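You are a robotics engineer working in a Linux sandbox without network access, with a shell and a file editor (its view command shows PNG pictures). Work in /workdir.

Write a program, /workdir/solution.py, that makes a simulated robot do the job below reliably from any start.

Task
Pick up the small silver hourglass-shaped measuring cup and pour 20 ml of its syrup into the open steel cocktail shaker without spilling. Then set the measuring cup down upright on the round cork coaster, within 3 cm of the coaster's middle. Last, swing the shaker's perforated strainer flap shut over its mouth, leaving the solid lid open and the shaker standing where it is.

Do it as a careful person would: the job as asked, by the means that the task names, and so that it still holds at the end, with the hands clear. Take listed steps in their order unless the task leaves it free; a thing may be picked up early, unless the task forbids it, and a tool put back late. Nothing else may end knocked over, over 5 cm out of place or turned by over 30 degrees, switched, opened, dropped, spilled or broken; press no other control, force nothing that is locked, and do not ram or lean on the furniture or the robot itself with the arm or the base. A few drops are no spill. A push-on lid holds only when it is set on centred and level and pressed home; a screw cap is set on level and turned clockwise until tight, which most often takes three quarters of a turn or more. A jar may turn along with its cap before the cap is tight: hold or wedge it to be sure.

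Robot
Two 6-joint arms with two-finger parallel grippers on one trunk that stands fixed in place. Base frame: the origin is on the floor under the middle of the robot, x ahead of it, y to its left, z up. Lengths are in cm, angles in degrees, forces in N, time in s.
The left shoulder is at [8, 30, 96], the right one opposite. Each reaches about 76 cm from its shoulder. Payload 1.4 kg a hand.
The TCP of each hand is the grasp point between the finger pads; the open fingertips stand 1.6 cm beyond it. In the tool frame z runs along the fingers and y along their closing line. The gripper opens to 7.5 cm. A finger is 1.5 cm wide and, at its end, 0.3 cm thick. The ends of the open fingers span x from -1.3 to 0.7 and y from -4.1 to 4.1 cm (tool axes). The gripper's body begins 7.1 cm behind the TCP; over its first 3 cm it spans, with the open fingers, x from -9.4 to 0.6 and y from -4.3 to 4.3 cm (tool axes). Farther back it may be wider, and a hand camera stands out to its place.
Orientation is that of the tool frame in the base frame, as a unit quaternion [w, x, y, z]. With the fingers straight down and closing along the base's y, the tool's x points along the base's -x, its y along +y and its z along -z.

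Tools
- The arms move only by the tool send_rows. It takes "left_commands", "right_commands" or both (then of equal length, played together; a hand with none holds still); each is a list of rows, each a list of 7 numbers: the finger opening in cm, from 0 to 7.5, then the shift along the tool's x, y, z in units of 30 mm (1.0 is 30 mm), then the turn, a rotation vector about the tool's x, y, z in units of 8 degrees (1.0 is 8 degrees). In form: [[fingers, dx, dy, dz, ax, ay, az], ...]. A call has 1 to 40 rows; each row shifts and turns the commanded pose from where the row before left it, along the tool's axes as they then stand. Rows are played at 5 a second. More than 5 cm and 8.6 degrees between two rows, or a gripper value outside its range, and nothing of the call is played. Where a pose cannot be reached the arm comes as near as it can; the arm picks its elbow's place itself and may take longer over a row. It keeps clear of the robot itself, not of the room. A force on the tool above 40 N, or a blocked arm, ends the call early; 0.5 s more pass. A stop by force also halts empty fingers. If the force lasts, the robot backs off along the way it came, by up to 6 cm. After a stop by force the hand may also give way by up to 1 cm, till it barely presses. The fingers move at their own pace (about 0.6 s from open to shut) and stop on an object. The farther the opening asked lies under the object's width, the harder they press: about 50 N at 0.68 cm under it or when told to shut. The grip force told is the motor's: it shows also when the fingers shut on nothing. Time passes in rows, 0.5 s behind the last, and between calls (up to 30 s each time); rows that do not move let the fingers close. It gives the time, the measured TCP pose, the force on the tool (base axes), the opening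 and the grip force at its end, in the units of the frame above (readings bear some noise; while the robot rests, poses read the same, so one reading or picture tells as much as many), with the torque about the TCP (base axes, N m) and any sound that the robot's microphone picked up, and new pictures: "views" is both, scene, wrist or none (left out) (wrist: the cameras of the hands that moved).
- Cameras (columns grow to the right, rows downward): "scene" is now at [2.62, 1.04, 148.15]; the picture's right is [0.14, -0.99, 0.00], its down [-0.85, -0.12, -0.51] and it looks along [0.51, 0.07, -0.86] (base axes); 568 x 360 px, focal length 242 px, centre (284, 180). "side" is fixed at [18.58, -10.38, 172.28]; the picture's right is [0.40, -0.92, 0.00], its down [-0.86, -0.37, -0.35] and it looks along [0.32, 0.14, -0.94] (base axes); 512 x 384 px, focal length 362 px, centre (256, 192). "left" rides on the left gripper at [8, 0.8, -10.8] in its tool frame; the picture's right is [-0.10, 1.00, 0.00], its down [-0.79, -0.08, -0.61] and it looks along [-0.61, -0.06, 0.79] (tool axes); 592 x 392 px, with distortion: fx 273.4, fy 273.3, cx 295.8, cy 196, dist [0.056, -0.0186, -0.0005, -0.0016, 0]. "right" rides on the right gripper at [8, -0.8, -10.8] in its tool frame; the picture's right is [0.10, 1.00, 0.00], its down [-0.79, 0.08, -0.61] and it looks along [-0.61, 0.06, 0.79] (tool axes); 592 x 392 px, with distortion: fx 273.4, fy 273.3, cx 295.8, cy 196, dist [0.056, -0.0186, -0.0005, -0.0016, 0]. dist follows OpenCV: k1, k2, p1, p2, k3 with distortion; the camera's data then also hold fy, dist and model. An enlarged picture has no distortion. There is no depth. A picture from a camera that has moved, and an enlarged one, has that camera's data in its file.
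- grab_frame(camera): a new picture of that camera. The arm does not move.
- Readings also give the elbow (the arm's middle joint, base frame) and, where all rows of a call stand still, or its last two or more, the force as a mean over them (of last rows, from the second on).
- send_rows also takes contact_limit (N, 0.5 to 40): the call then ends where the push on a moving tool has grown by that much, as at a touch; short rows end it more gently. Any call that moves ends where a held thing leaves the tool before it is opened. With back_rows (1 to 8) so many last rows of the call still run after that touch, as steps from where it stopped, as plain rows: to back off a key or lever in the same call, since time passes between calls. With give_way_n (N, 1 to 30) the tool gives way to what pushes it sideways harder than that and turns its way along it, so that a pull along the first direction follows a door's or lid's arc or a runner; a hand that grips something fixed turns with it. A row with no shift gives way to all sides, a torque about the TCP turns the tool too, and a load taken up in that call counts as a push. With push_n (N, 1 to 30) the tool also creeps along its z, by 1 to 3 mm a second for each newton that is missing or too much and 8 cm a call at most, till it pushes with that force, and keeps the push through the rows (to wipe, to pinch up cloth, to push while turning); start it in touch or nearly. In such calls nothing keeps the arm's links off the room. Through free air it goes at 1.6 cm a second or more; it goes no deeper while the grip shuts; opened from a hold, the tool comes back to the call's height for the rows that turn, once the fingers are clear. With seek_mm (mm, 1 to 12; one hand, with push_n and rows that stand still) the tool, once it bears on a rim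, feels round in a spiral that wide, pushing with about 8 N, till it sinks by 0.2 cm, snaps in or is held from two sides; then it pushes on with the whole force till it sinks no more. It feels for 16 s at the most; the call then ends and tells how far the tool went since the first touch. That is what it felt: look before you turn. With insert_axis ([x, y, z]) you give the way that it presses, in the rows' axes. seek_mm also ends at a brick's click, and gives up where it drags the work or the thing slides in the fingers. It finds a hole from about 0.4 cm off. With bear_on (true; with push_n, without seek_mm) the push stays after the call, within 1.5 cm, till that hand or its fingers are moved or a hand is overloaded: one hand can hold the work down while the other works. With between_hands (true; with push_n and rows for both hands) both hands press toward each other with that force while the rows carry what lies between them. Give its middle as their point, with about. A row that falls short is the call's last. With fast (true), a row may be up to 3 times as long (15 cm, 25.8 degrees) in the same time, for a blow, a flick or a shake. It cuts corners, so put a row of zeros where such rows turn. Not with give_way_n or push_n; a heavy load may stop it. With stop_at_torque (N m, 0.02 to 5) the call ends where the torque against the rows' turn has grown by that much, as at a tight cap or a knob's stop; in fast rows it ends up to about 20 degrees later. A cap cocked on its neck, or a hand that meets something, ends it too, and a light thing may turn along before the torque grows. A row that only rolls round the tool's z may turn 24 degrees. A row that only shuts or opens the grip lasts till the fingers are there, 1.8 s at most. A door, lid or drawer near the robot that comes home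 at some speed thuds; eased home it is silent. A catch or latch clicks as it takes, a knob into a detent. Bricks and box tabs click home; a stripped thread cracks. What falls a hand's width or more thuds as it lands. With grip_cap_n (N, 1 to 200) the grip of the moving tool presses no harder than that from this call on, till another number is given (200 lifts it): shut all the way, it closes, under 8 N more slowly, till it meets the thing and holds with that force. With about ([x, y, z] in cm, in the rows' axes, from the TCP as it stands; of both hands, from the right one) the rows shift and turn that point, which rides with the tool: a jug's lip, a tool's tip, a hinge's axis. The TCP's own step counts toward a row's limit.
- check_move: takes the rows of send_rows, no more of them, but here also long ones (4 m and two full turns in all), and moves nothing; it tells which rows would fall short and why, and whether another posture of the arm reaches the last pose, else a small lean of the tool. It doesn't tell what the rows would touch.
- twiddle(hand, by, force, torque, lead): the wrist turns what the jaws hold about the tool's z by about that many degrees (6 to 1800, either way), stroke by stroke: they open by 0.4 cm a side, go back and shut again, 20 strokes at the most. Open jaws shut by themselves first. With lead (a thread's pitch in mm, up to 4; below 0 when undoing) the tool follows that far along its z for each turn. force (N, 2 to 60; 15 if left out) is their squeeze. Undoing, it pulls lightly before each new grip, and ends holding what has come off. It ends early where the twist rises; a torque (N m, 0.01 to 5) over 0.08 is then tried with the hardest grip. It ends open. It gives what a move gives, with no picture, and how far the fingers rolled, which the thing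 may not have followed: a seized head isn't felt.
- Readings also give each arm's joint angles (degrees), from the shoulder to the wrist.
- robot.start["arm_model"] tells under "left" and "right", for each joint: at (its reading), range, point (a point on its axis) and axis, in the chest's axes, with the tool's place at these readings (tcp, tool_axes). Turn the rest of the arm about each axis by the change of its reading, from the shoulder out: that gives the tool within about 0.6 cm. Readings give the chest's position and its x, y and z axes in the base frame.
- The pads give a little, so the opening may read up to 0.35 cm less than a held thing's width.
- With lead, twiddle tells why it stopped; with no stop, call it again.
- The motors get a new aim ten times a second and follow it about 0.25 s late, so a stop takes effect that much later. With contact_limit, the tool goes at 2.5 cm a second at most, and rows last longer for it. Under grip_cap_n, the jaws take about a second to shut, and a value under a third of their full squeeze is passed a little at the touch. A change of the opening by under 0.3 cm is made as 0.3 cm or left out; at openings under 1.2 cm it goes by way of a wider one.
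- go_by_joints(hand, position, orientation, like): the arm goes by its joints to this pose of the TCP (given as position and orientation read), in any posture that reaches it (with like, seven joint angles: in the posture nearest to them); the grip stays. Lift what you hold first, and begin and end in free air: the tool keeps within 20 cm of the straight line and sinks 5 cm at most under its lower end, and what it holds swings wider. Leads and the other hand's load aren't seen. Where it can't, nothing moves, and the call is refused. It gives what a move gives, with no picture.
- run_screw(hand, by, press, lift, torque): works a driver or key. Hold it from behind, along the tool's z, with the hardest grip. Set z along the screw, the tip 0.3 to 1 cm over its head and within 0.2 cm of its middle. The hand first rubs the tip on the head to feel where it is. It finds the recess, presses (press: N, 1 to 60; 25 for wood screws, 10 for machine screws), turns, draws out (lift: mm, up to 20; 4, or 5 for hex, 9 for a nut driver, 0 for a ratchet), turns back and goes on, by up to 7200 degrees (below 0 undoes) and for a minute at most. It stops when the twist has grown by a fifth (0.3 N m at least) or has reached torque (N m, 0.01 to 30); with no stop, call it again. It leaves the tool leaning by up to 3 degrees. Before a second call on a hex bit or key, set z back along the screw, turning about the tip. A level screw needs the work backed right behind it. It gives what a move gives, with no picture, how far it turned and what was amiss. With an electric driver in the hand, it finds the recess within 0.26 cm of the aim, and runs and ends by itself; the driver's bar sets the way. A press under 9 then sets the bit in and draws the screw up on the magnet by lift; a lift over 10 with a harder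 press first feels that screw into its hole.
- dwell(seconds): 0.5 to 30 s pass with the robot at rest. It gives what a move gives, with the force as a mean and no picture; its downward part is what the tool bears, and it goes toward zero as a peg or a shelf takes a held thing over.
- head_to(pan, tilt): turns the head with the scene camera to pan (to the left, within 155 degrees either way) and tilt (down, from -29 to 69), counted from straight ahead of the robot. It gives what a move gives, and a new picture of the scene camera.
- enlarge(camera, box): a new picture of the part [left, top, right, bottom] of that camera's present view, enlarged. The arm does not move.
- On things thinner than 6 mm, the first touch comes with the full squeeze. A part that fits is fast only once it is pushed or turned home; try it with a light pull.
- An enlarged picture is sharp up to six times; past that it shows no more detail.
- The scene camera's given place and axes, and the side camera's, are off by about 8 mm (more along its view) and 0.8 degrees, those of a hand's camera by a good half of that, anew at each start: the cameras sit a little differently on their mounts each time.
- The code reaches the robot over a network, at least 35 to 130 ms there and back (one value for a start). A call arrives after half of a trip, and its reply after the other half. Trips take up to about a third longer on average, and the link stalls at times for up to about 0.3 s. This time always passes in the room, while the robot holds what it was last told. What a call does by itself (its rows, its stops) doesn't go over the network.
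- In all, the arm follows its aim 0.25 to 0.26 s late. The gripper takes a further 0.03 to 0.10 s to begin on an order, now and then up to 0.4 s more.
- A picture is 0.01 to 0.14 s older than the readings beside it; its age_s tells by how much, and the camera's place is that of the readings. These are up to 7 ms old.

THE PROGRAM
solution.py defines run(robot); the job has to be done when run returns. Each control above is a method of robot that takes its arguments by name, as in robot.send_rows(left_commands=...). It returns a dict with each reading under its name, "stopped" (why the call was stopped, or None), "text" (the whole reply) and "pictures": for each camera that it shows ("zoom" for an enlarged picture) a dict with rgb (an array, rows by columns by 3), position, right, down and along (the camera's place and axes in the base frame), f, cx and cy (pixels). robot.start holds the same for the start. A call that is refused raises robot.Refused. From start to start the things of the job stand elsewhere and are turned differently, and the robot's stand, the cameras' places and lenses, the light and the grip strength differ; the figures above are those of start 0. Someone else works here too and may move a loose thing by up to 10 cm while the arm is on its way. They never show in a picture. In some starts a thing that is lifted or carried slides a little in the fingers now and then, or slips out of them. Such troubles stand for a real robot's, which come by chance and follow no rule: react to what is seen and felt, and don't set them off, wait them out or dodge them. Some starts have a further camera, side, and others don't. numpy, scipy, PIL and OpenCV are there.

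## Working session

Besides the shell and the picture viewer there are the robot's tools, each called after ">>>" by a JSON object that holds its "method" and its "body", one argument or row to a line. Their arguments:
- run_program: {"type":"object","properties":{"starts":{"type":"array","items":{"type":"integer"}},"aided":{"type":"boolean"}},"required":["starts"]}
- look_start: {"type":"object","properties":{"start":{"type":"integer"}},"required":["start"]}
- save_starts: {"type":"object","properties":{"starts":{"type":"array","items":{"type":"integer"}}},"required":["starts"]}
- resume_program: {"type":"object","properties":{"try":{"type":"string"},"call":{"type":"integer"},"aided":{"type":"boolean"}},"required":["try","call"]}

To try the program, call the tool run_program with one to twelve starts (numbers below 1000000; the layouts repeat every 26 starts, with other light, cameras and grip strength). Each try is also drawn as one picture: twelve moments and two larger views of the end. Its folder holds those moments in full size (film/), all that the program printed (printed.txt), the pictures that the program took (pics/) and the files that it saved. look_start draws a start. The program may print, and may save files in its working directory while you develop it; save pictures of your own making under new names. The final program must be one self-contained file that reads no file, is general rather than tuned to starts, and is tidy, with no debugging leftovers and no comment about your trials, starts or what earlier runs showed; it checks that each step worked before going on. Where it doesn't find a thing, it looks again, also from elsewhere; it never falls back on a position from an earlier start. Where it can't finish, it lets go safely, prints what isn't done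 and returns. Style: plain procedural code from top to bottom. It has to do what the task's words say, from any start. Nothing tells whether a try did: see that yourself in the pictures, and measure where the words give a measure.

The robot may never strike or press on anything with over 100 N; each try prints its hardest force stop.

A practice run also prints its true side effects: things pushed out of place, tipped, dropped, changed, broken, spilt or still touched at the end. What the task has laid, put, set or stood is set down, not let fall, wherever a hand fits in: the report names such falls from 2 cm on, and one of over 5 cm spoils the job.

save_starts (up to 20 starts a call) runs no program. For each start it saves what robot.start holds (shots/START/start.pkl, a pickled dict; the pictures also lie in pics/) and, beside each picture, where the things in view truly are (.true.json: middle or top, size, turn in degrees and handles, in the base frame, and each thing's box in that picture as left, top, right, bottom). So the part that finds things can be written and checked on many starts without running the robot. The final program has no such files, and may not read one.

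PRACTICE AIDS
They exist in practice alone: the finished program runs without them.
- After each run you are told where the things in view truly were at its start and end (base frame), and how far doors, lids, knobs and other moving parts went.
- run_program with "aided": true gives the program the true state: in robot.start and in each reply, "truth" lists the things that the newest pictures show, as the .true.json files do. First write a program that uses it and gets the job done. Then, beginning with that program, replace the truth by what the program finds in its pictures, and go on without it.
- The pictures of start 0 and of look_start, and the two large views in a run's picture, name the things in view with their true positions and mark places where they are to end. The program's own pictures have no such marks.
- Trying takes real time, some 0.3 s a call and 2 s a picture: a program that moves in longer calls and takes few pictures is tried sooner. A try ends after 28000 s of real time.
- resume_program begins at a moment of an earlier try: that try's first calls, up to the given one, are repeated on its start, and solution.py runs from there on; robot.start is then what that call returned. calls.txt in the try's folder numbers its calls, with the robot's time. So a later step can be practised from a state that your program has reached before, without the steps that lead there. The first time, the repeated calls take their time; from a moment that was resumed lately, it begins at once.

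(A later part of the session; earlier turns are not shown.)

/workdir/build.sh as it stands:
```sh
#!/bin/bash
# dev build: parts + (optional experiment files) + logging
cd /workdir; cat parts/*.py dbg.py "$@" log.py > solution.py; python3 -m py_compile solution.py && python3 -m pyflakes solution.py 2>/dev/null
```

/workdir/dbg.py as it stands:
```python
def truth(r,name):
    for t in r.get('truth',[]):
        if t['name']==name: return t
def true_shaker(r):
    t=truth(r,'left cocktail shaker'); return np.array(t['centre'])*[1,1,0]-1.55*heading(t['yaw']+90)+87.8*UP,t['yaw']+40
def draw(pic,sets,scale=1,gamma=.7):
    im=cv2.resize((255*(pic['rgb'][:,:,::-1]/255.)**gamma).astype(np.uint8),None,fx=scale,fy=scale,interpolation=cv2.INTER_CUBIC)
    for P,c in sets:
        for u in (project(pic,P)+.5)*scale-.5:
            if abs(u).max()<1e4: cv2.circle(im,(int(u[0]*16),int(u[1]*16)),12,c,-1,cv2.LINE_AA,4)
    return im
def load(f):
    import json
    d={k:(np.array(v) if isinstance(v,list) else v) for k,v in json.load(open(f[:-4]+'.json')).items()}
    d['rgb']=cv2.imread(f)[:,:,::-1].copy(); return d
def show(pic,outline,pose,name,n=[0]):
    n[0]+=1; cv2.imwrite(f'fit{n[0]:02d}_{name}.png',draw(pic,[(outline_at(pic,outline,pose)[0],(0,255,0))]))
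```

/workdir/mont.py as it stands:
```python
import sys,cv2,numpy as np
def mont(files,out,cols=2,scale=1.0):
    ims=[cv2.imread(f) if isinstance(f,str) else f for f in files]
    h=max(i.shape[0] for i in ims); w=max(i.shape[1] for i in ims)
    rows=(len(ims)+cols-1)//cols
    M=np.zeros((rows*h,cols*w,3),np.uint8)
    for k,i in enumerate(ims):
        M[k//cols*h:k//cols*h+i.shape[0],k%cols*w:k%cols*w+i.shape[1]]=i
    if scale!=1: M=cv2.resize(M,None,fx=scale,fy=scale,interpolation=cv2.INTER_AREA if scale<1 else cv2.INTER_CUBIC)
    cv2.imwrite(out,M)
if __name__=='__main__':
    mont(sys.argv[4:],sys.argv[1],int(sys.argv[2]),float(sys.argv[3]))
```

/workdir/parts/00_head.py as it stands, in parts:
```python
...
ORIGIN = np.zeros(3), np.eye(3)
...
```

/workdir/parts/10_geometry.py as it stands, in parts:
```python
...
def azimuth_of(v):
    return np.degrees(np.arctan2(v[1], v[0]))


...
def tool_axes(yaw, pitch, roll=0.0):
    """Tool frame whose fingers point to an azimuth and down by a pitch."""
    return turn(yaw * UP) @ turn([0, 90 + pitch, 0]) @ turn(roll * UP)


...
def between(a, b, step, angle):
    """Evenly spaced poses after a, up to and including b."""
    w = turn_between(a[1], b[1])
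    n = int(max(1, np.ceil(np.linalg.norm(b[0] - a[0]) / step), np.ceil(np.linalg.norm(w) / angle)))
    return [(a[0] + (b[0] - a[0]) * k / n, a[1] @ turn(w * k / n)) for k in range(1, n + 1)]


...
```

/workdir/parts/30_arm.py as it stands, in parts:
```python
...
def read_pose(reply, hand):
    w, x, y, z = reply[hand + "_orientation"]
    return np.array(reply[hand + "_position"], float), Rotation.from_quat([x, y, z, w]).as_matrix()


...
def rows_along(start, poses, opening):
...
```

>>> {"method": "run_program", "body": {
  "starts": [0,1,2,4,5,29,55,1003,500007],
  "aided": true
}}

```text
start 0: the program ran to its end; ended at 76 s after 41 calls; force stops 0; side effects: spilled 25 ml or g; jigger is still touched; something was spilt; picture: runs/014_start0/film.png
truly, at the start (base frame, cm): jigger middle [35.4, 2.0, 76.4], turned 130.0 degrees; left cocktail shaker middle [65.8, 10.9, 79.9], turned 162.0 degrees; coaster middle [60.0, -13.6, 72.3], turned -119.0 degrees; left cocktail shaker strainer middle [61.8, 10.6, 92.5], turned to 102.0 degrees (shut 0.0, open 104.0); shot glass middle [56.5, 21.7, 75.0], turned 45.0 degrees; glasswasher start button middle [47.4, -26.2, 64.1], slid to -0.0 (shut 0.0, open 0.2); glasswasher program dial middle [28.3, -8.4, 64.7], turned to 0.0 degrees (shut 0.0, open 240.0); left cocktail shaker lid middle [69.3, 7.5, 91.9], turned to 102.1 degrees (shut 0.0, open 104.0)
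truly, at the end (base frame, cm): jigger middle [47.9, 15.9, 99.0], turned 145.0 degrees; left cocktail shaker middle [65.8, 10.9, 79.9], turned 162.0 degrees; coaster middle [60.0, -13.6, 72.3], turned -119.0 degrees; left cocktail shaker strainer middle [61.8, 10.6, 92.5], turned to 102.0 degrees (shut 0.0, open 104.0); left cocktail shaker lid middle [69.3, 7.5, 91.9], turned to 102.1 degrees (shut 0.0, open 104.0); shot glass middle [56.5, 21.7, 75.0], turned 45.0 degrees; glasswasher start button middle [47.4, -26.2, 64.1], slid to -0.0 (shut 0.0, open 0.2); glasswasher program dial middle [28.3, -8.4, 64.7], turned to 0.0 degrees (shut 0.0, open 240.0); machine isolator switch middle [89.4, 1.0, 101.2], turned to 90.0 degrees (shut 0.0, open 90.0)
truly, parts that move: left cocktail shaker strainer turns from 0 (shut) to 104 (open) degrees: 102 at the start, 102 to 102 on the way, 102 at the end; glasswasher start button slides from 0 (shut) to 2 (open) mm: -0 at the start, -0 to -0 on the way, -0 at the end; glasswasher program dial turns from 0 (shut) to 240 (open) degrees: 0 at the start, 0 to 0 on the way, 0 at the end; left cocktail shaker lid turns from 0 (shut) to 104 (open) degrees: 102.1 at the start, 102.1 to 102.1 on the way, 102.1 at the end; glasswasher door turns from 0 (shut) to 88 (open) degrees: -0 at the start, -0 to -0 on the way, -0 at the end; machine isolator switch turns from 0 (shut) to 90 (open) degrees: 90 at the start, 90 to 90 on the way, 90 at the end
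real 297 s

start 1: the program crashed; ended at 40 s after 30 calls; force stops 0; side effects: jigger tipped; spilled 24 ml or g; something was spilt; picture: runs/014_start1/film.png
truly, at the start (base frame, cm): jigger middle [35.4, 13.3, 76.4], turned 33.0 degrees; left cocktail shaker middle [73.3, 1.4, 79.9], turned -121.0 degrees; coaster middle [51.7, -6.6, 72.3], turned 110.0 degrees; left cocktail shaker strainer middle [72.7, -2.6, 92.5], turned to 102.0 degrees (shut 0.0, open 104.0); shot glass middle [55.9, 22.3, 75.0], turned 45.0 degrees; glasswasher start button middle [47.4, -26.2, 64.1], slid to -0.0 (shut 0.0, open 0.2); glasswasher program dial middle [28.3, -8.4, 64.7], turned to 0.0 degrees (shut 0.0, open 240.0)
truly, at the end (base frame, cm): jigger middle [30.3, 9.1, 74.0], turned -50.0 degrees; left cocktail shaker middle [73.3, 1.4, 79.9], turned -121.0 degrees; coaster middle [51.7, -6.6, 72.3], turned 110.0 degrees; left cocktail shaker strainer middle [72.7, -2.6, 92.5], turned to 102.0 degrees (shut 0.0, open 104.0); glasswasher program dial middle [28.3, -8.4, 64.7], turned to 0.0 degrees (shut 0.0, open 240.0); glasswasher start button middle [47.4, -26.2, 64.1], slid to -0.0 (shut 0.0, open 0.2); shot glass middle [55.9, 22.3, 75.0], turned 45.0 degrees
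truly, parts that move: left cocktail shaker strainer turns from 0 (shut) to 104 (open) degrees: 102 at the start, 102 to 102 on the way, 102 at the end; glasswasher start button slides from 0 (shut) to 2 (open) mm: -0 at the start, -0 to -0 on the way, -0 at the end; glasswasher program dial turns from 0 (shut) to 240 (open) degrees: 0 at the start, 0 to 0 on the way, 0 at the end; left cocktail shaker lid turns from 0 (shut) to 104 (open) degrees: 102.1 at the start, 102.1 to 102.1 on the way, 102.1 at the end
Traceback (most recent call last):
  File "solution.py", line 1435, in run
    t=_time.time(); _run(robot); print('real',round(_time.time()-t),'s')
                    ~~~~^^^^^^^
  File "solution.py", line 1404, in run
    show_cup(robot,arm,scene); level_pics(robot,arm,scene)
    ~~~~~~~~^^^^^^^^^^^^^^^^^
  File "solution.py", line 1179, in show_cup
    travel(robot, arm, scene, plan_show(arm, scene, scene["view"]["position"]))
    ~~~~~~^^^^^^^^^^^^^^^^^^^^^^^^^^^^^^^^^^^^^^^^^^^^^^^^^^^^^^^^^^^^^^^^^^^^^
  File "solution.py", line 1043, in travel
    move(robot, arm, route, step=3.0 if arm["cup"] is None else 2.0)
    ~~~~^^^^^^^^^^^^^^^^^^^^^^^^^^^^^^^^^^^^^^^^^^^^^^^^^^^^^^^^^^^^
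  File "solution.py", line 507, in move
    play(robot, arm, [poses[k] for k in marks[1:]] + poses[-1:] * rest)
    ~~~~^^^^^^^^^^^^^^^^^^^^^^^^^^^^^^^^^^^^^^^^^^^^^^^^^^^^^^^^^^^^^^^
  File "solution.py", line 496, in play
    raise Trouble(f"the {hand} arm didn't get through: {reply['stopped'] or 'it fell short'}")
<run_path>.Trouble: the left arm didn't get through: stopped in row 10 (left hand): the held thing left the tool; the commanded pose is now the measured one

start 2: the program ran to its end; ended at 64 s after 43 calls; force stops 0; side effects: spilled 25 ml or g; jigger is still touched; something was spilt; picture: runs/014_start2/film.png
truly, at the start (base frame, cm): jigger middle [33.4, -5.1, 76.4], turned 42.0 degrees; left cocktail shaker middle [65.0, -4.3, 79.9], turned 174.0 degrees; coaster middle [45.1, 2.0, 72.3], turned -18.0 degrees; left cocktail shaker strainer middle [61.1, -5.5, 92.5], turned to 102.0 degrees (shut 0.0, open 104.0); shot glass middle [53.1, 25.1, 75.0], turned 45.0 degrees; glasswasher start button middle [50.9, -29.7, 64.1], slid to -0.0 (shut 0.0, open 0.2); glasswasher program dial middle [31.9, -12.0, 64.7], turned to 0.0 degrees (shut 0.0, open 240.0); left cocktail shaker lid middle [69.2, -6.9, 91.9], turned to 102.1 degrees (shut 0.0, open 104.0)
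truly, at the end (base frame, cm): jigger middle [48.0, 14.8, 98.4], turned 67.0 degrees; left cocktail shaker middle [65.0, -4.3, 79.9], turned 174.0 degrees; coaster middle [45.1, 2.0, 72.3], turned -18.0 degrees; left cocktail shaker strainer middle [61.1, -5.5, 92.5], turned to 102.0 degrees (shut 0.0, open 104.0); shot glass middle [53.1, 25.1, 75.0], turned 45.0 degrees; left cocktail shaker lid middle [69.2, -6.9, 91.9], turned to 102.1 degrees (shut 0.0, open 104.0); glasswasher program dial middle [31.9, -12.0, 64.7], turned to 0.0 degrees (shut 0.0, open 240.0); glasswasher start button middle [50.9, -29.7, 64.1], slid to -0.0 (shut 0.0, open 0.2); glasswasher power button middle [25.4, -4.3, 64.1], slid to -0.0 (shut 0.0, open 0.2)
truly, parts that move: left cocktail shaker strainer turns from 0 (shut) to 104 (open) degrees: 102 at the start, 102 to 102 on the way, 102 at the end; glasswasher start button slides from 0 (shut) to 2 (open) mm: -0 at the start, -0 to -0 on the way, -0 at the end; glasswasher program dial turns from 0 (shut) to 240 (open) degrees: 0 at the start, 0 to 0 on the way, 0 at the end; left cocktail shaker lid turns from 0 (shut) to 104 (open) degrees: 102.1 at the start, 102.1 to 102.1 on the way, 102.1 at the end; glasswasher door turns from 0 (shut) to 88 (open) degrees: -0 at the start, -0 to -0 on the way, -0 at the end; glasswasher power button slides from 0 (shut) to 2 (open) mm: -0 at the start, -0 to -0 on the way, -0 at the end
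real 246 s

start 4: the program ran to its end; ended at 61 s after 41 calls; force stops 0; side effects: spilled 25 ml or g; jigger is still touched; something was spilt; picture: runs/014_start4/film.png
truly, at the start (base frame, cm): jigger middle [46.3, 3.0, 76.4], turned -164.0 degrees; left cocktail shaker middle [65.3, 7.3, 79.9], turned -169.0 degrees; coaster middle [56.1, -9.6, 72.3], turned -107.0 degrees; left cocktail shaker strainer middle [61.9, 5.1, 92.5], turned to 102.0 degrees (shut 0.0, open 104.0); shot glass middle [50.6, 27.6, 75.0], turned 45.0 degrees; glasswasher start button middle [47.4, -26.2, 64.1], slid to -0.0 (shut 0.0, open 0.2); glasswasher program dial middle [28.3, -8.4, 64.7], turned to 0.0 degrees (shut 0.0, open 240.0); left cocktail shaker lid middle [70.0, 6.0, 91.9], turned to 102.1 degrees (shut 0.0, open 104.0)
truly, at the end (base frame, cm): jigger middle [47.8, 14.8, 98.8], turned -170.0 degrees; left cocktail shaker middle [65.3, 7.3, 79.9], turned -169.0 degrees; coaster middle [56.1, -9.6, 72.3], turned -107.0 degrees; left cocktail shaker strainer middle [61.9, 5.1, 92.5], turned to 102.0 degrees (shut 0.0, open 104.0); left cocktail shaker lid middle [70.0, 6.0, 91.9], turned to 102.1 degrees (shut 0.0, open 104.0); shot glass middle [50.6, 27.6, 75.0], turned 45.0 degrees; glasswasher start button middle [47.4, -26.2, 64.1], slid to -0.0 (shut 0.0, open 0.2); glasswasher program dial middle [28.3, -8.4, 64.7], turned to 0.0 degrees (shut 0.0, open 240.0); machine isolator switch middle [89.4, 1.0, 101.2], turned to 90.0 degrees (shut 0.0, open 90.0)
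truly, parts that move: left cocktail shaker strainer turns from 0 (shut) to 104 (open) degrees: 102 at the start, 102 to 102 on the way, 102 at the end; glasswasher start button slides from 0 (shut) to 2 (open) mm: -0 at the start, -0 to -0 on the way, -0 at the end; glasswasher program dial turns from 0 (shut) to 240 (open) degrees: 0 at the start, 0 to 0 on the way, 0 at the end; left cocktail shaker lid turns from 0 (shut) to 104 (open) degrees: 102.1 at the start, 102.1 to 102.1 on the way, 102.1 at the end; glasswasher door turns from 0 (shut) to 88 (open) degrees: -0 at the start, -0 to -0 on the way, -0 at the end; machine isolator switch turns from 0 (shut) to 90 (open) degrees: 90 at the start, 90 to 90 on the way, 90 at the end
real 244 s

start 5: the program ran to its end; ended at 66 s after 42 calls; force stops 0; side effects: spilled 25 ml or g; jigger is still touched; something was spilt; picture: runs/014_start5/film.png
truly, at the start (base frame, cm): jigger middle [34.0, 0.9, 76.4], turned 172.0 degrees; left cocktail shaker middle [44.9, 16.2, 79.9], turned -31.0 degrees; coaster middle [54.2, -11.2, 72.3], turned -50.0 degrees; left cocktail shaker strainer middle [48.9, 15.6, 92.5], turned to 102.0 degrees (shut 0.0, open 104.0); left cocktail shaker lid middle [42.2, 20.3, 91.9], turned to 102.1 degrees (shut 0.0, open 104.0); shot glass middle [51.8, 23.5, 75.0], turned 45.0 degrees; glasswasher start button middle [50.9, -22.6, 64.1], slid to -0.0 (shut 0.0, open 0.2); glasswasher program dial middle [31.9, -4.9, 64.7], turned to 0.0 degrees (shut 0.0, open 240.0)
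truly, at the end (base frame, cm): jigger middle [47.4, -14.7, 99.7], turned 149.0 degrees; left cocktail shaker middle [44.9, 16.2, 79.9], turned -31.0 degrees; coaster middle [54.2, -11.2, 72.3], turned -50.0 degrees; left cocktail shaker strainer middle [48.9, 15.6, 92.5], turned to 102.0 degrees (shut 0.0, open 104.0); left cocktail shaker lid middle [42.2, 20.3, 91.9], turned to 102.1 degrees (shut 0.0, open 104.0); shot glass middle [51.8, 23.5, 75.0], turned 45.0 degrees; glasswasher program dial middle [31.9, -4.9, 64.7], turned to 0.0 degrees (shut 0.0, open 240.0)
truly, parts that move: left cocktail shaker strainer turns from 0 (shut) to 104 (open) degrees: 102 at the start, 102 to 102 on the way, 102 at the end; left cocktail shaker lid turns from 0 (shut) to 104 (open) degrees: 102.1 at the start, 102.1 to 102.1 on the way, 102.1 at the end; glasswasher start button slides from 0 (shut) to 2 (open) mm: -0 at the start, -0 to -0 on the way, -0 at the end; glasswasher program dial turns from 0 (shut) to 240 (open) degrees: 0 at the start, 0 to 0 on the way, 0 at the end; glasswasher door turns from 0 (shut) to 88 (open) degrees: -0 at the start, -0 to -0 on the way, -0 at the end; glasswasher power button slides from 0 (shut) to 2 (open) mm: -0 at the start, -0 to -0 on the way, -0 at the end
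real 360 s

start 29: the program ran to its end; ended at 68 s after 40 calls; force stops 0; side effects: spilled 25 ml or g; jigger is still touched; something was spilt; picture: runs/014_start29/film.png
truly, at the start (base frame, cm): jigger middle [36.1, -0.4, 76.4], turned -168.0 degrees; left cocktail shaker middle [58.5, 4.3, 79.9], turned -135.0 degrees; coaster middle [59.1, -15.3, 72.3], turned 88.0 degrees; left cocktail shaker strainer middle [56.9, 0.6, 92.5], turned to 102.0 degrees (shut 0.0, open 104.0); shot glass middle [51.9, 23.6, 75.0], turned 45.0 degrees; glasswasher start button middle [50.9, -22.6, 64.1], slid to -0.0 (shut 0.0, open 0.2); left cocktail shaker lid middle [63.1, 6.0, 91.9], turned to 102.1 degrees (shut 0.0, open 104.0); glasswasher program dial middle [31.9, -4.9, 64.7], turned to 0.0 degrees (shut 0.0, open 240.0)
truly, at the end (base frame, cm): jigger middle [31.2, 6.6, 99.3], turned 119.0 degrees; left cocktail shaker middle [58.5, 4.3, 79.9], turned -135.0 degrees; coaster middle [59.1, -15.3, 72.3], turned 88.0 degrees; left cocktail shaker strainer middle [56.9, 0.6, 92.5], turned to 102.0 degrees (shut 0.0, open 104.0); shot glass middle [51.9, 23.6, 75.0], turned 45.0 degrees; left cocktail shaker lid middle [63.1, 6.0, 91.9], turned to 102.1 degrees (shut 0.0, open 104.0); glasswasher program dial middle [31.9, -4.9, 64.7], turned to 0.0 degrees (shut 0.0, open 240.0)
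truly, parts that move: left cocktail shaker strainer turns from 0 (shut) to 104 (open) degrees: 102 at the start, 102 to 102 on the way, 102 at the end; glasswasher start button slides from 0 (shut) to 2 (open) mm: -0 at the start, -0 to -0 on the way, -0 at the end; left cocktail shaker lid turns from 0 (shut) to 104 (open) degrees: 102.1 at the start, 102.1 to 102.1 on the way, 102.1 at the end; glasswasher program dial turns from 0 (shut) to 240 (open) degrees: 0 at the start, 0 to 0 on the way, 0 at the end; glasswasher door turns from 0 (shut) to 88 (open) degrees: -0 at the start, -0 to -0 on the way, -0 at the end; glasswasher power button slides from 0 (shut) to 2 (open) mm: -0 at the start, -0 to -0 on the way, -0 at the end
real 259 s

start 55: the program ran to its end; ended at 68 s after 40 calls; force stops 0; side effects: spilled 25 ml or g; jigger is still touched; something was spilt; picture: runs/014_start55/film.png
truly, at the start (base frame, cm): jigger middle [36.1, -0.4, 76.4], turned -168.0 degrees; left cocktail shaker middle [58.5, 4.3, 79.9], turned -135.0 degrees; coaster middle [59.1, -15.3, 72.3], turned 88.0 degrees; left cocktail shaker strainer middle [56.9, 0.6, 92.5], turned to 102.0 degrees (shut 0.0, open 104.0); shot glass middle [51.9, 23.6, 75.0], turned 45.0 degrees; glasswasher start button middle [50.9, -22.6, 64.1], slid to -0.0 (shut 0.0, open 0.2); left cocktail shaker lid middle [63.1, 6.0, 91.9], turned to 102.1 degrees (shut 0.0, open 104.0); glasswasher program dial middle [31.9, -4.9, 64.7], turned to 0.0 degrees (shut 0.0, open 240.0)
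truly, at the end (base frame, cm): jigger middle [31.4, -6.2, 98.7], turned -85.0 degrees; left cocktail shaker middle [58.5, 4.3, 79.9], turned -135.0 degrees; coaster middle [59.1, -15.3, 72.3], turned 88.0 degrees; left cocktail shaker strainer middle [56.9, 0.6, 92.5], turned to 102.0 degrees (shut 0.0, open 104.0); left cocktail shaker lid middle [63.1, 6.0, 91.9], turned to 102.1 degrees (shut 0.0, open 104.0); glasswasher program dial middle [31.9, -4.9, 64.7], turned to 0.0 degrees (shut 0.0, open 240.0); glasswasher power button middle [25.4, 2.8, 64.1], slid to -0.0 (shut 0.0, open 0.2); glasswasher start button middle [50.9, -22.6, 64.1], slid to -0.0 (shut 0.0, open 0.2)
truly, parts that move: left cocktail shaker strainer turns from 0 (shut) to 104 (open) degrees: 102 at the start, 102 to 102 on the way, 102 at the end; glasswasher start button slides from 0 (shut) to 2 (open) mm: -0 at the start, -0 to -0 on the way, -0 at the end; left cocktail shaker lid turns from 0 (shut) to 104 (open) degrees: 102.1 at the start, 102.1 to 102.1 on the way, 102.1 at the end; glasswasher program dial turns from 0 (shut) to 240 (open) degrees: 0 at the start, 0 to 0 on the way, 0 at the end; glasswasher door turns from 0 (shut) to 88 (open) degrees: -0 at the start, -0 to -0 on the way, -0 at the end; glasswasher power button slides from 0 (shut) to 2 (open) mm: -0 at the start, -0 to -0 on the way, -0 at the end
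real 391 s

start 1003: the program ran to its end; ended at 68 s after 41 calls; force stops 0; side effects: spilled 25 ml or g; jigger is still touched; something was spilt; picture: runs/014_start1003/film.png
truly, at the start (base frame, cm): jigger middle [43.5, 9.8, 76.4], turned -70.0 degrees; left cocktail shaker middle [65.1, 13.5, 79.9], turned -18.0 degrees; coaster middle [66.9, -7.4, 72.3], turned 48.0 degrees; left cocktail shaker strainer middle [69.1, 13.8, 92.5], turned to 102.0 degrees (shut 0.0, open 104.0); shot glass middle [58.2, 22.8, 75.0], turned 45.0 degrees; left cocktail shaker lid middle [61.5, 16.9, 91.9], turned to 102.1 degrees (shut 0.0, open 104.0); glasswasher start button middle [54.4, -26.2, 64.1], slid to -0.0 (shut 0.0, open 0.2); glasswasher program dial middle [35.4, -8.4, 64.7], turned to 0.0 degrees (shut 0.0, open 240.0)
truly, at the end (base frame, cm): jigger middle [32.2, -6.0, 98.5], turned -13.0 degrees; left cocktail shaker middle [65.1, 13.5, 79.9], turned -18.0 degrees; coaster middle [66.9, -7.4, 72.3], turned 48.0 degrees; left cocktail shaker strainer middle [69.1, 13.8, 92.5], turned to 102.0 degrees (shut 0.0, open 104.0); glasswasher program dial middle [35.4, -8.4, 64.7], turned to 0.0 degrees (shut 0.0, open 240.0); glasswasher power button middle [29.0, -0.7, 64.1], slid to -0.0 (shut 0.0, open 0.2); left cocktail shaker lid middle [61.5, 16.9, 91.9], turned to 102.1 degrees (shut 0.0, open 104.0); glasswasher start button middle [54.4, -26.2, 64.1], slid to -0.0 (shut 0.0, open 0.2)
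truly, parts that move: left cocktail shaker strainer turns from 0 (shut) to 104 (open) degrees: 102 at the start, 102 to 102 on the way, 102 at the end; left cocktail shaker lid turns from 0 (shut) to 104 (open) degrees: 102.1 at the start, 102.1 to 102.1 on the way, 102.1 at the end; glasswasher start button slides from 0 (shut) to 2 (open) mm: -0 at the start, -0 to -0 on the way, -0 at the end; glasswasher program dial turns from 0 (shut) to 240 (open) degrees: 0 at the start, 0 to 0 on the way, 0 at the end; glasswasher power button slides from 0 (shut) to 2 (open) mm: -0 at the start, -0 to -0 on the way, -0 at the end
real 367 s

start 500007: the program ran to its end; ended at 68 s after 41 calls; force stops 0; side effects: spilled 25 ml or g; jigger is still touched; something was spilt; picture: runs/014_start500007/film.png
truly, at the start (base frame, cm): jigger middle [35.4, 13.3, 76.4], turned 33.0 degrees; left cocktail shaker middle [73.3, 1.4, 79.9], turned -121.0 degrees; coaster middle [51.7, -6.6, 72.3], turned 110.0 degrees; left cocktail shaker strainer middle [72.7, -2.6, 92.5], turned to 102.0 degrees (shut 0.0, open 104.0); shot glass middle [55.9, 22.3, 75.0], turned 45.0 degrees; glasswasher start button middle [47.4, -26.2, 64.1], slid to -0.0 (shut 0.0, open 0.2); glasswasher program dial middle [28.3, -8.4, 64.7], turned to 0.0 degrees (shut 0.0, open 240.0)
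truly, at the end (base frame, cm): jigger middle [47.9, 15.0, 99.4], turned 39.0 degrees; left cocktail shaker middle [73.3, 1.4, 79.9], turned -121.0 degrees; coaster middle [51.7, -6.6, 72.3], turned 110.0 degrees; left cocktail shaker strainer middle [72.7, -2.6, 92.5], turned to 102.0 degrees (shut 0.0, open 104.0); shot glass middle [55.9, 22.3, 75.0], turned 45.0 degrees; left cocktail shaker lid middle [77.4, 4.1, 91.9], turned to 102.1 degrees (shut 0.0, open 104.0); glasswasher start button middle [47.4, -26.2, 64.1], slid to -0.0 (shut 0.0, open 0.2); glasswasher program dial middle [28.3, -8.4, 64.7], turned to 0.0 degrees (shut 0.0, open 240.0); machine isolator switch middle [89.4, 1.0, 101.2], turned to 90.0 degrees (shut 0.0, open 90.0)
truly, parts that move: left cocktail shaker strainer turns from 0 (shut) to 104 (open) degrees: 102 at the start, 102 to 102 on the way, 102 at the end; glasswasher start button slides from 0 (shut) to 2 (open) mm: -0 at the start, -0 to -0 on the way, -0 at the end; glasswasher program dial turns from 0 (shut) to 240 (open) degrees: 0 at the start, 0 to 0 on the way, 0 at the end; left cocktail shaker lid turns from 0 (shut) to 104 (open) degrees: 102.1 at the start, 102.1 to 102.1 on the way, 102.1 at the end; machine isolator switch turns from 0 (shut) to 90 (open) degrees: 90 at the start, 90 to 90 on the way, 90 at the end
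real 280 s
```

```bash
cd /workdir; cut -c1-200 runs/014_start1/log.txt | tail -22; ls runs/014_start1/film; cat runs/014_start1/calls.txt | tail -8
```

```text
16 rows l 23 [33.69 23.67 85.1 ] F [-0.1  0.7  1.9] w 7.50 q [-17.  16.   0. 137.  31.  20. -95.] 
16 survey shaker [72.83  3.08 87.8 ] 0.73
16 survey cup [35.99 14.22 72.  ] 0.78
16 survey coaster [52.27 -5.75 72.6 ] 0.95
16 survey glass [56.76 23.27 72.  ] 0.82
16    true cup [35.4, 13.3, 76.4] 0
16 sight cup [-0.48 -3.82  0.63] 0.54 lean [2.91 0.86] #4
24 rows l 11 [34.86 15.52 82.36] F [-1.3  1.5  3.6] w 7.50 q [  1.  19.   0. 149. -24.  24. -49.] 
24    true cup [35.4, 13.3, 76.4] 0
24 sight cup [-0.68  1.27 -0.67] 0.40 lean [3.51 1.15] #5
26 rows l 7 [35.02 12.37 80.14] F [-2.1  1.2  2.4] w 7.50 q [  8.  28.   0. 150. -42.  28. -38.] 
26    true cup [35.4, 13.3, 76.4] 0
26 sight cup [-0.13  1.13 -0.23] 0.51 lean [4.02 1.16] #6
28 rows l 4 [35.09 13.41 79.65] F [-1.8 -1.   1.4] w 7.50 q [  6.  28.   0. 149. -39.  27. -41.] 
31 rows l 8 [35.16 13.47 79.65] F [-0.3 -0.4  1.1] w 4.05 q [  6.  28.   0. 149. -39.  27. -41.] 
31    true cup [35.2, 13.3, 76.4] 1
31 grip [ 7.33 -0.15  2.81] z[-0.95  0.03 -0.32] 0.66 lean [ 5.59 -0.01] #7
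37 rows l 10 [34.99 13.6  83.88] F [ 0.9 -1.3 -5.4] w 4.05 q [  6.  16.   0. 148. -23.  27. -41.] 
37    true cup [34.9, 13.5, 80.6] 0
37 grip [ 7.3  -0.23  2.85] z[-0.94  0.03 -0.33] 0.68 lean [7.53 0.34] #8
37 route 0.60 1 [26.13  2.27 93.83] z[-0.47 -0.82 -0.33]
40 rows l 12 [27.27  3.9  92.54] F [1.  0.6 0.3] w 2.13 q [ 26.  12.   0. 121.  43.  20. -86.] stopped in row 10 (left hand): the held thing left the tool; the commanded pose is now the measured one
00_0s.png
01_5s.png
02_5s.png
03_6s.png
04_8s.png
05_16s.png
06_16s.png
07_24s.png
08_31s.png
09_37s.png
10_37s.png
11_40s.png
23 25.9 s send_rows
24 25.9 s enlarge
25 27.5 s send_rows
26 31.4 s send_rows
27 31.5 s enlarge
28 37.3 s send_rows
29 37.4 s enlarge
30 40.4 s send_rows
```

View /workdir/runs/014_start1/film.png

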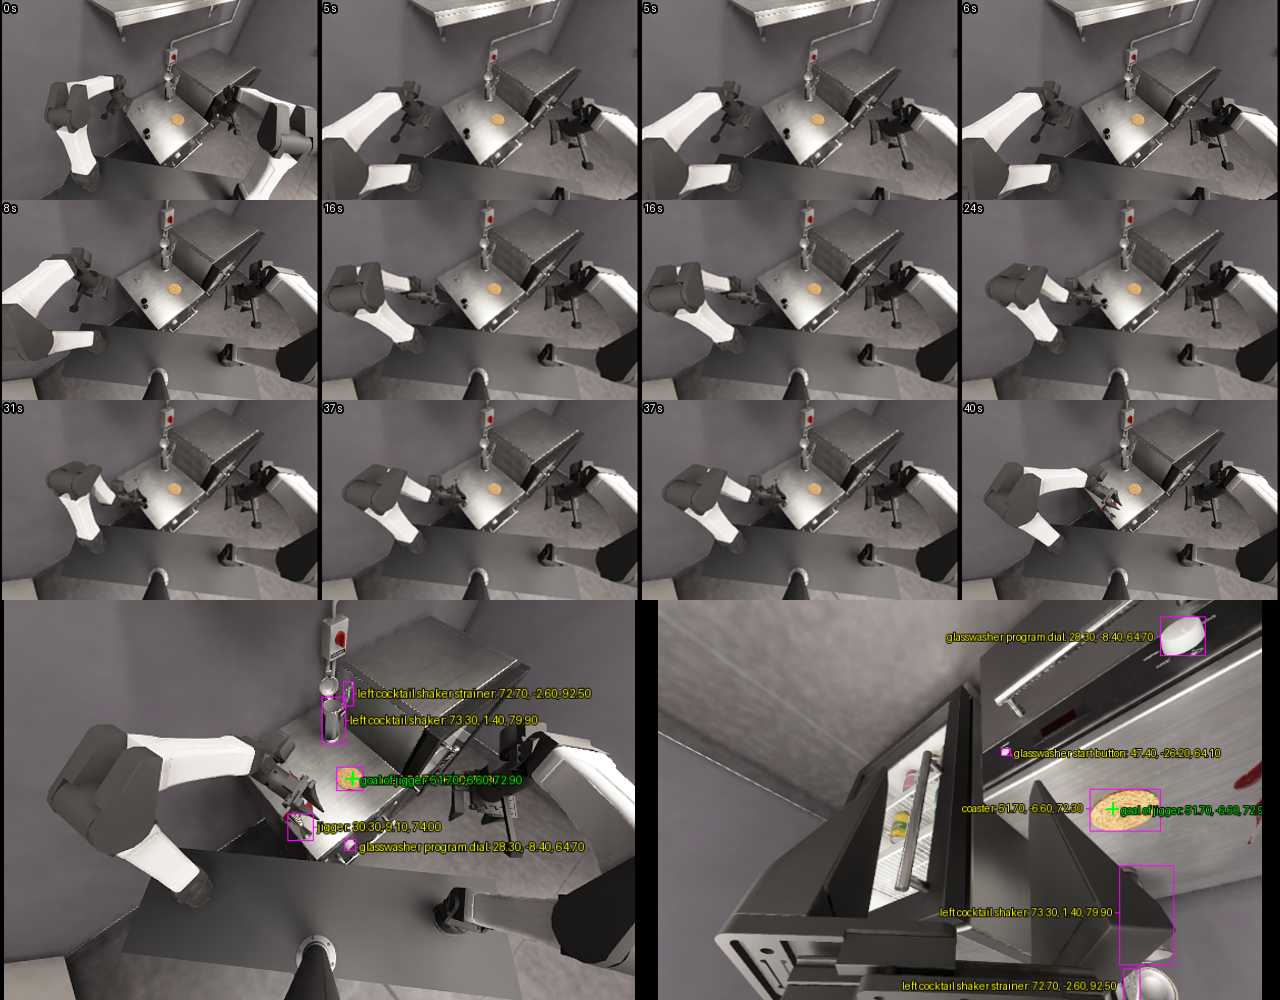

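```bash
cd /workdir; for s in 0 2 4 5 29 55 1003 500007; do echo == $s; grep -E ' (grip|sight|hand) ' runs/014_start$s/log.txt | cut -c1-110; grep ' rows ' runs/014_start$s/log.txt | grep -o 'w [0-9.]*' | tr '\n' ' '; echo; done
```

```text
== 0
5 hand left [1.   0.88 1.  ]
5 hand right [ 1.  -0.2  1. ]
16 sight cup [ 1.01  0.12 -0.27] 0.80 lean [-3.53 -0.54] #4
24 sight cup [-0.2  -0.53  0.45] 0.77 lean [-3.29 -0.18] #5
28 sight cup [-0.16 -0.19  0.27] 0.80 lean [-4.3   0.16] #6
34 grip [ 7.01 -0.03  3.39] z[-0.94 -0.01 -0.35] 0.55 lean [-4.88  0.7 ] #7
37 grip [ 7.07 -0.03  3.13] z[-0.94 -0.   -0.35] 0.74 lean [-3.91  0.37] #8
44 grip [6.61 0.08 3.63] z[-0.93 -0.   -0.36] 0.49 lean [ 0.13 -0.75] #9
67 grip [6.86 0.21 1.89] z[-1.   -0.01 -0.05] 0.40 lean [-41.07 -34.6 ] #13
w 7.50 w 7.50 w 7.50 w 7.50 w 7.50 w 7.50 w 7.50 w 7.50 w 4.09 w 4.09 w 4.06 w 4.03 w 4.00 w 4.00 w 4.00 
== 2
5 hand left [1.   0.84 1.  ]
5 hand right [0.75 0.68 1.  ]
16 sight cup [ 0.81 -1.09  1.06] 0.76 lean [-3.25  0.34] #4
24 sight cup [-0.25  0.21  0.28] 0.65 lean [-3.47  0.57] #5
28 sight cup [-0.31 -0.16  0.13] 0.72 lean [-3.3   0.87] #6
35 grip [7.08 0.17 3.24] z[-0.92 -0.01 -0.38] 0.74 lean [-3.67  3.23] #7
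38 grip [7.01 0.17 3.31] z[-0.92 -0.01 -0.39] 0.67 lean [-2.47  2.9 ] #8
40 grip [7.04 0.13 3.27] z[-0.92 -0.01 -0.39] 0.64 lean [-0.23 -1.24] #9
59 grip [7.1  0.09 3.22] z[-0.93 -0.01 -0.37] 0.65 lean [-49.9  -19.42] #13
w 7.50 w 7.50 w 7.50 w 7.50 w 7.50 w 7.50 w 7.50 w 7.50 w 7.50 w 4.16 w 4.16 w 4.16 w 4.16 w 4.16 w 4.16 w 4.16 
== 4
5 hand left [1.   0.88 1.  ]
5 hand right [1.   0.49 1.  ]
15 sight cup [-0.35 -1.59  0.99] 0.80 lean [-3.5   0.26] #4
22 sight cup [-0.34 -0.09  0.19] 0.71 lean [-3.98  0.21] #5
26 sight cup [-0.25  0.01 -0.09] 0.67 lean [-3.69  0.45] #6
31 grip [ 7.24 -0.04  3.08] z[-0.94  0.   -0.35] 0.58 lean [-3.8   0.63] #7
34 grip [ 7.15 -0.08  3.19] z[-0.94  0.   -0.35] 0.67 lean [-2.62  0.49] #8
37 grip [ 7.16 -0.12  3.21] z[-0.94  0.   -0.35] 0.64 lean [-0.17 -0.9 ] #9
56 grip [ 7.19 -0.15  3.09] z[-0.94  0.01 -0.34] 0.64 lean [-50.15 -19.05] #13
w 7.52 w 7.52 w 7.52 w 7.52 w 7.52 w 7.52 w 7.52 w 4.20 w 4.20 w 4.20 w 4.20 w 4.16 w 4.16 w 4.16 
== 5
5 hand left [0.6  0.91 1.  ]
5 hand right [1.   0.67 1.  ]
17 sight cup [-0.44 -1.3  -0.18] 0.70 lean [-0.88 -0.67] #4
24 sight cup [ 0.01  0.08 -0.16] 0.78 lean [-0.64 -0.5 ] #5
28 sight cup [0.13 0.   0.01] 0.77 lean [-0.81 -0.43] #6
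33 grip [7.47 0.08 2.87] z[-0.94  0.01 -0.33] 0.74 lean [-1.35  0.22] #7
36 grip [7.49 0.09 2.83] z[-0.95  0.   -0.32] 0.69 lean [-0.09  1.67] #8
38 grip [7.5  0.06 2.85] z[-0.95  0.01 -0.32] 0.73 lean [0.72 0.97] #9
57 grip [7.41 0.26 2.88] z[-0.95 -0.   -0.32] 0.79 lean [-50.61  18.04] #13
w 7.50 w 7.50 w 7.50 w 7.50 w 7.50 w 7.50 w 7.50 w 4.24 w 4.24 w 4.24 w 4.24 w 4.18 w 4.18 w 4.18 
== 29
5 hand left [1.   0.74 1.  ]
5 hand right [1.   0.88 1.  ]
17 sight cup [-0.45 -0.8  -0.85] 0.72 lean [0.39 0.54] #4
24 sight cup [0.01 0.13 0.15] 0.65 lean [0.99 0.91] #5
28 sight cup [0.02 0.02 0.15] 0.73 lean [0.92 1.12] #6
33 grip [7.59 0.19 2.63] z[-0.96 -0.03 -0.28] 0.62 lean [2.62 4.33] #7
39 grip [7.58 0.17 2.56] z[-0.96 -0.03 -0.28] 0.68 lean [4.   5.79] #8
43 grip [7.55 0.17 2.6 ] z[-0.96 -0.03 -0.28] 0.73 lean [0.73 0.45] #9
62 grip [7.34 0.18 2.82] z[-0.95 -0.02 -0.3 ] 0.66 lean [  8.07 -53.03] #13
w 7.50 w 7.50 w 7.50 w 7.50 w 7.50 w 7.50 w 7.50 w 4.10 w 4.10 w 4.10 w 4.10 w 4.07 w 4.07 w 4.07 
== 55
5 hand left [1.   0.83 1.  ]
5 hand right [1.   0.52 1.  ]
16 sight cup [-0.29  0.45  0.99] 0.81 lean [-0.59 -0.  ] #4
24 sight cup [-0.07 -0.31 -0.15] 0.82 lean [-0.28  0.87] #5
27 sight cup [-0.01  0.1  -0.06] 0.84 lean [-0.27  1.53] #6
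32 grip [ 7.23 -0.02  2.99] z[-0.93  0.   -0.38] 0.67 lean [-0.68  3.84] #7
39 grip [ 7.2 -0.1  3. ] z[-0.92  0.01 -0.38] 0.72 lean [1.11 3.54] #8
42 grip [ 7.26 -0.12  2.94] z[-0.93  0.01 -0.37] 0.72 lean [-0.56 -1.75] #9
63 grip [ 7.07 -0.23  3.23] z[-0.93  0.03 -0.38] 0.56 lean [ 8.79 52.34] #13
w 7.49 w 7.49 w 7.49 w 7.49 w 7.49 w 7.49 w 7.49 w 4.22 w 4.22 w 4.22 w 4.14 w 4.10 w 4.10 w 4.03 
== 1003
5 hand left [1.   0.91 1.  ]
5 hand right [1.   0.42 1.  ]
16 sight cup [ 0.89 -0.94  0.21] 0.81 lean [-0.23 -0.06] #4
24 sight cup [-0.17 -0.07  0.16] 0.72 lean [0.43 0.08] #5
27 sight cup [-0.16 -0.25  0.15] 0.72 lean [0.31 0.59] #6
32 grip [ 7.42 -0.19  3.06] z[-0.94  0.02 -0.35] 0.63 lean [1.1  1.23] #7
35 grip [ 7.36 -0.24  3.05] z[-0.94  0.03 -0.33] 0.70 lean [ 3.56 -0.09] #8
39 grip [ 7.47 -0.24  2.81] z[-0.95  0.03 -0.3 ] 0.66 lean [-0.76 -2.59] #9
59 grip [ 7.24 -0.73  2.45] z[-0.96  0.03 -0.29] 0.44 lean [ 9.6  52.71] #13
w 7.50 w 7.50 w 7.50 w 7.50 w 7.50 w 7.50 w 7.50 w 4.12 w 4.12 w 4.12 w 4.06 w 4.03 w 4.03 w 4.03 
== 500007
5 hand left [ 0.67 -0.01  1.  ]
5 hand right [ 1.   -0.04  1.  ]
15 sight cup [-0.03 -1.62  0.65] 0.60 lean [5.04 0.65] #4
23 sight cup [-0.83  1.48 -0.67] 0.78 lean [5.75 1.39] #5
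26 sight cup [ 0.1   0.28 -0.25] 0.85 lean [6.11 1.69] #6
33 grip [6.73 0.19 3.29] z[-0.94 -0.01 -0.34] 0.61 lean [5.88 1.32] #7
40 grip [6.75 0.23 3.24] z[-0.94 -0.01 -0.33] 0.59 lean [6.96 0.48] #8
44 grip [6.72 0.16 3.28] z[-0.94 -0.01 -0.34] 0.61 lean [-0.05 -0.42] #9
63 grip [6.7  0.2  3.39] z[-0.93 -0.02 -0.36] 0.67 lean [-50.62 -16.79] #13
w 7.49 w 7.49 w 7.49 w 7.49 w 7.49 w 7.49 w 7.49 w 7.49 w 4.10 w 4.06 w 4.06 w 4.06 w 4.06 w 4.06 w 4.06 
```

```bash
cd /workdir; python3 mont.py v/a.png 3 0.8 runs/014_start1/fit04* runs/014_start1/fit05* runs/014_start1/fit06* runs/014_start1/fit07* runs/014_start1/fit08* runs/014_start500007/fit08*
```

```text
(no output)
```

View /workdir/v/a.png

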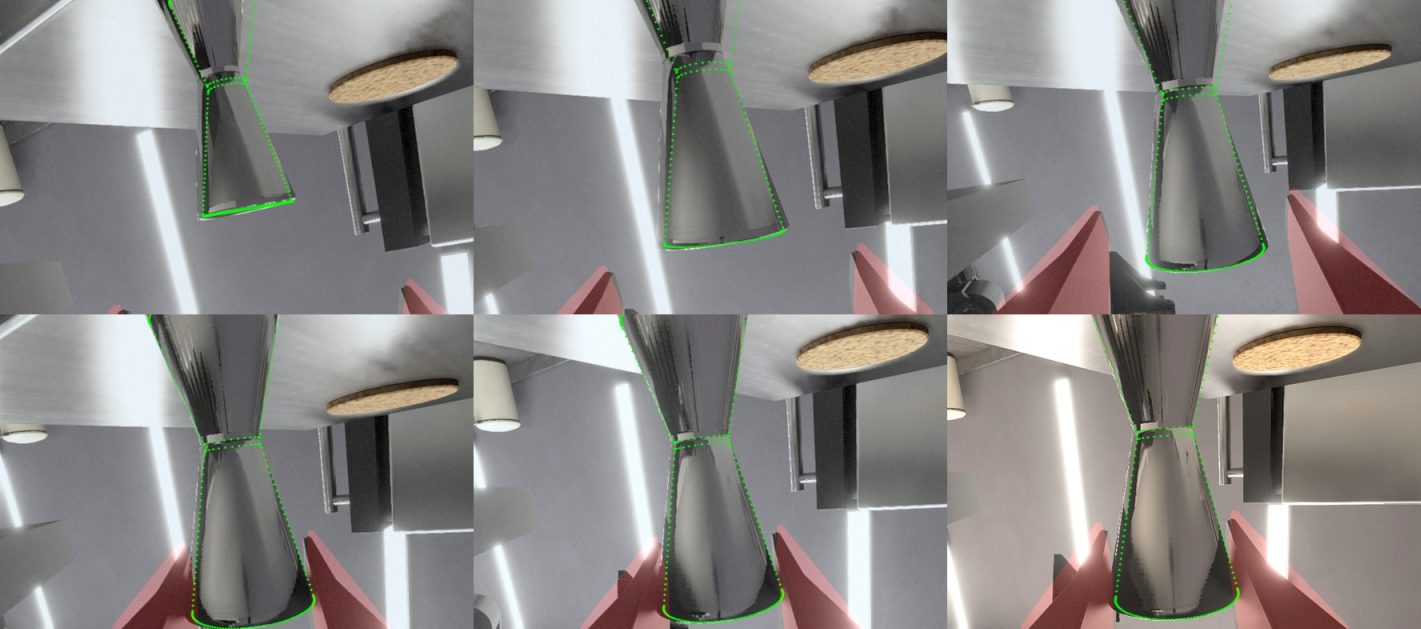

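```bash
cd /workdir; python3 mont.py v/a.png 3 0.8 runs/014_start0/fit08* runs/014_start0/fit09* runs/014_start0/fit13* runs/014_start1003/fit08* runs/014_start1003/fit13* runs/014_start55/fit13*; grep -A1 'true cup' runs/014_start0/log.txt | tail -8 | cut -c1-150
```

```text
37    true cup [34.6, 2.2, 80.6] 1
37 grip [ 7.07 -0.03  3.13] z[-0.94 -0.   -0.35] 0.74 lean [-3.91  0.37] #8
--
44    true cup [26.6, 2.9, 90.5] 1
44 grip [6.61 0.08 3.63] z[-0.93 -0.   -0.36] 0.49 lean [ 0.13 -0.75] #9
--
67    true cup [50.4, 14.1, 106.8] 118
67 grip [6.86 0.21 1.89] z[-1.   -0.01 -0.05] 0.40 lean [-41.07 -34.6 ] #13
```

View /workdir/v/a.png

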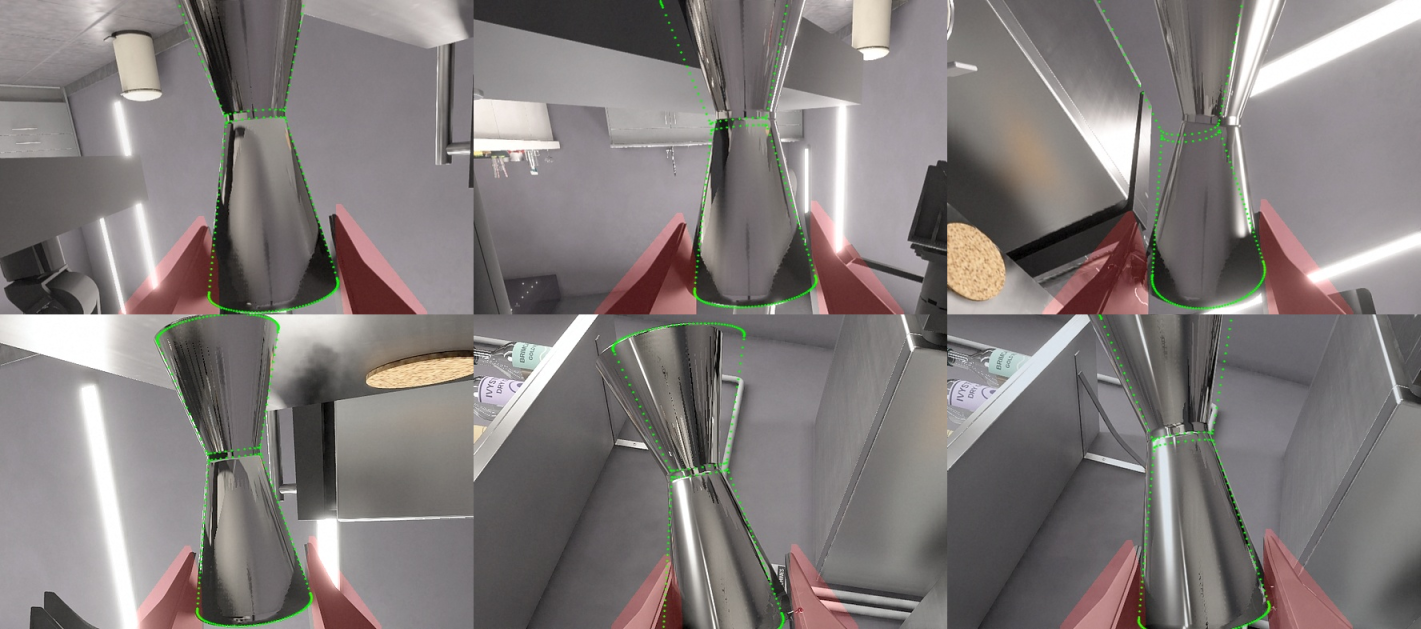

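```bash
cd /workdir; cat > x2.py <<'E'
def run(robot):
    pose=read_pose(robot.start,'left')
    arm={"hand":'left',"aim":pose,"pose":pose,"lead":ORIGIN,"opening":0.0}
    goal=(np.array([26.13,2.27,93.83]),tool_axes(azimuth_of([-.47,-.82]),19.3))
    for p in between(pose,goal,2.0,9):
        r=robot.send_rows(left_commands=rows_along(arm['aim'],[p],0.0),views='wrist'); arm['aim']=p
        j=truth(r,'jigger'); q=read_pose(r,'left')
        print(r['time'],r['left_gripper_width'],r['left_finger_force'],r['stopped'],j and ((np.array(j['centre'])-q[0])@q[1]).round(2),j and (j['tilt'],j['yaw']-round(azimuth_of(q[1][:,2]))))
        if r['stopped']: break
E
./build.sh x2.py
```

```text
(no output)
```

>>> {"method": "resume_program", "body": {
  "try": "014_start1",
  "call": 29,
  "aided": true
}}

```text
start 1: the program ran to its end; ended at 43 s after 6 calls; force stops 0; side effects: jigger tipped; spilled 23 ml or g; jigger was dropped, not set down; something was spilt; picture: runs/015_start1/film.png
truly, at the start (base frame, cm): jigger middle [35.4, 13.3, 76.4], turned 33.0 degrees; left cocktail shaker middle [73.3, 1.4, 79.9], turned -121.0 degrees; coaster middle [51.7, -6.6, 72.3], turned 110.0 degrees; left cocktail shaker strainer middle [72.7, -2.6, 92.5], turned to 102.0 degrees (shut 0.0, open 104.0); shot glass middle [55.9, 22.3, 75.0], turned 45.0 degrees; glasswasher start button middle [47.4, -26.2, 64.1], slid to -0.0 (shut 0.0, open 0.2); glasswasher program dial middle [28.3, -8.4, 64.7], turned to 0.0 degrees (shut 0.0, open 240.0)
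truly, at the end (base frame, cm): jigger middle [34.3, 6.9, 74.0], turned 93.0 degrees; left cocktail shaker middle [73.3, 1.4, 79.9], turned -121.0 degrees; coaster middle [51.7, -6.6, 72.3], turned 110.0 degrees; left cocktail shaker strainer middle [72.7, -2.6, 92.5], turned to 102.0 degrees (shut 0.0, open 104.0); glasswasher program dial middle [28.3, -8.4, 64.7], turned to 0.0 degrees (shut 0.0, open 240.0); shot glass middle [55.9, 22.3, 75.0], turned 45.0 degrees; glasswasher start button middle [47.4, -26.2, 64.1], slid to -0.0 (shut 0.0, open 0.2)
truly, parts that move: left cocktail shaker strainer turns from 0 (shut) to 104 (open) degrees: 102 at the start, 102 to 102 on the way, 102 at the end; glasswasher start button slides from 0 (shut) to 2 (open) mm: -0 at the start, -0 to -0 on the way, -0 at the end; glasswasher program dial turns from 0 (shut) to 240 (open) degrees: 0 at the start, 0 to 0 on the way, 0 at the end; left cocktail shaker lid turns from 0 (shut) to 104 (open) degrees: 102.1 at the start, 102.1 to 102.1 on the way, 102.1 at the end
38.1 4.05 20.6 None [3.14 0.37 1.22] (1, 111.0)
39.1 4.05 21.1 None [3.16 0.39 1.26] (1, 111.0)
39.8 4.05 20.9 None [3.27 0.47 1.29] (2, 110.0)
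40.6 4.05 21.5 None [3.33 0.45 1.35] (2, 109.0)
41.4 4.2 0.1 None [ 5.87 -0.17  3.42] (19, 108.0)
43.1 0.12 0.1 stopped in row 1 (left hand): the held thing left the tool; the commanded pose is now the measured one [15.26  4.36  4.93] (88, 195.0)
real 40 s
```

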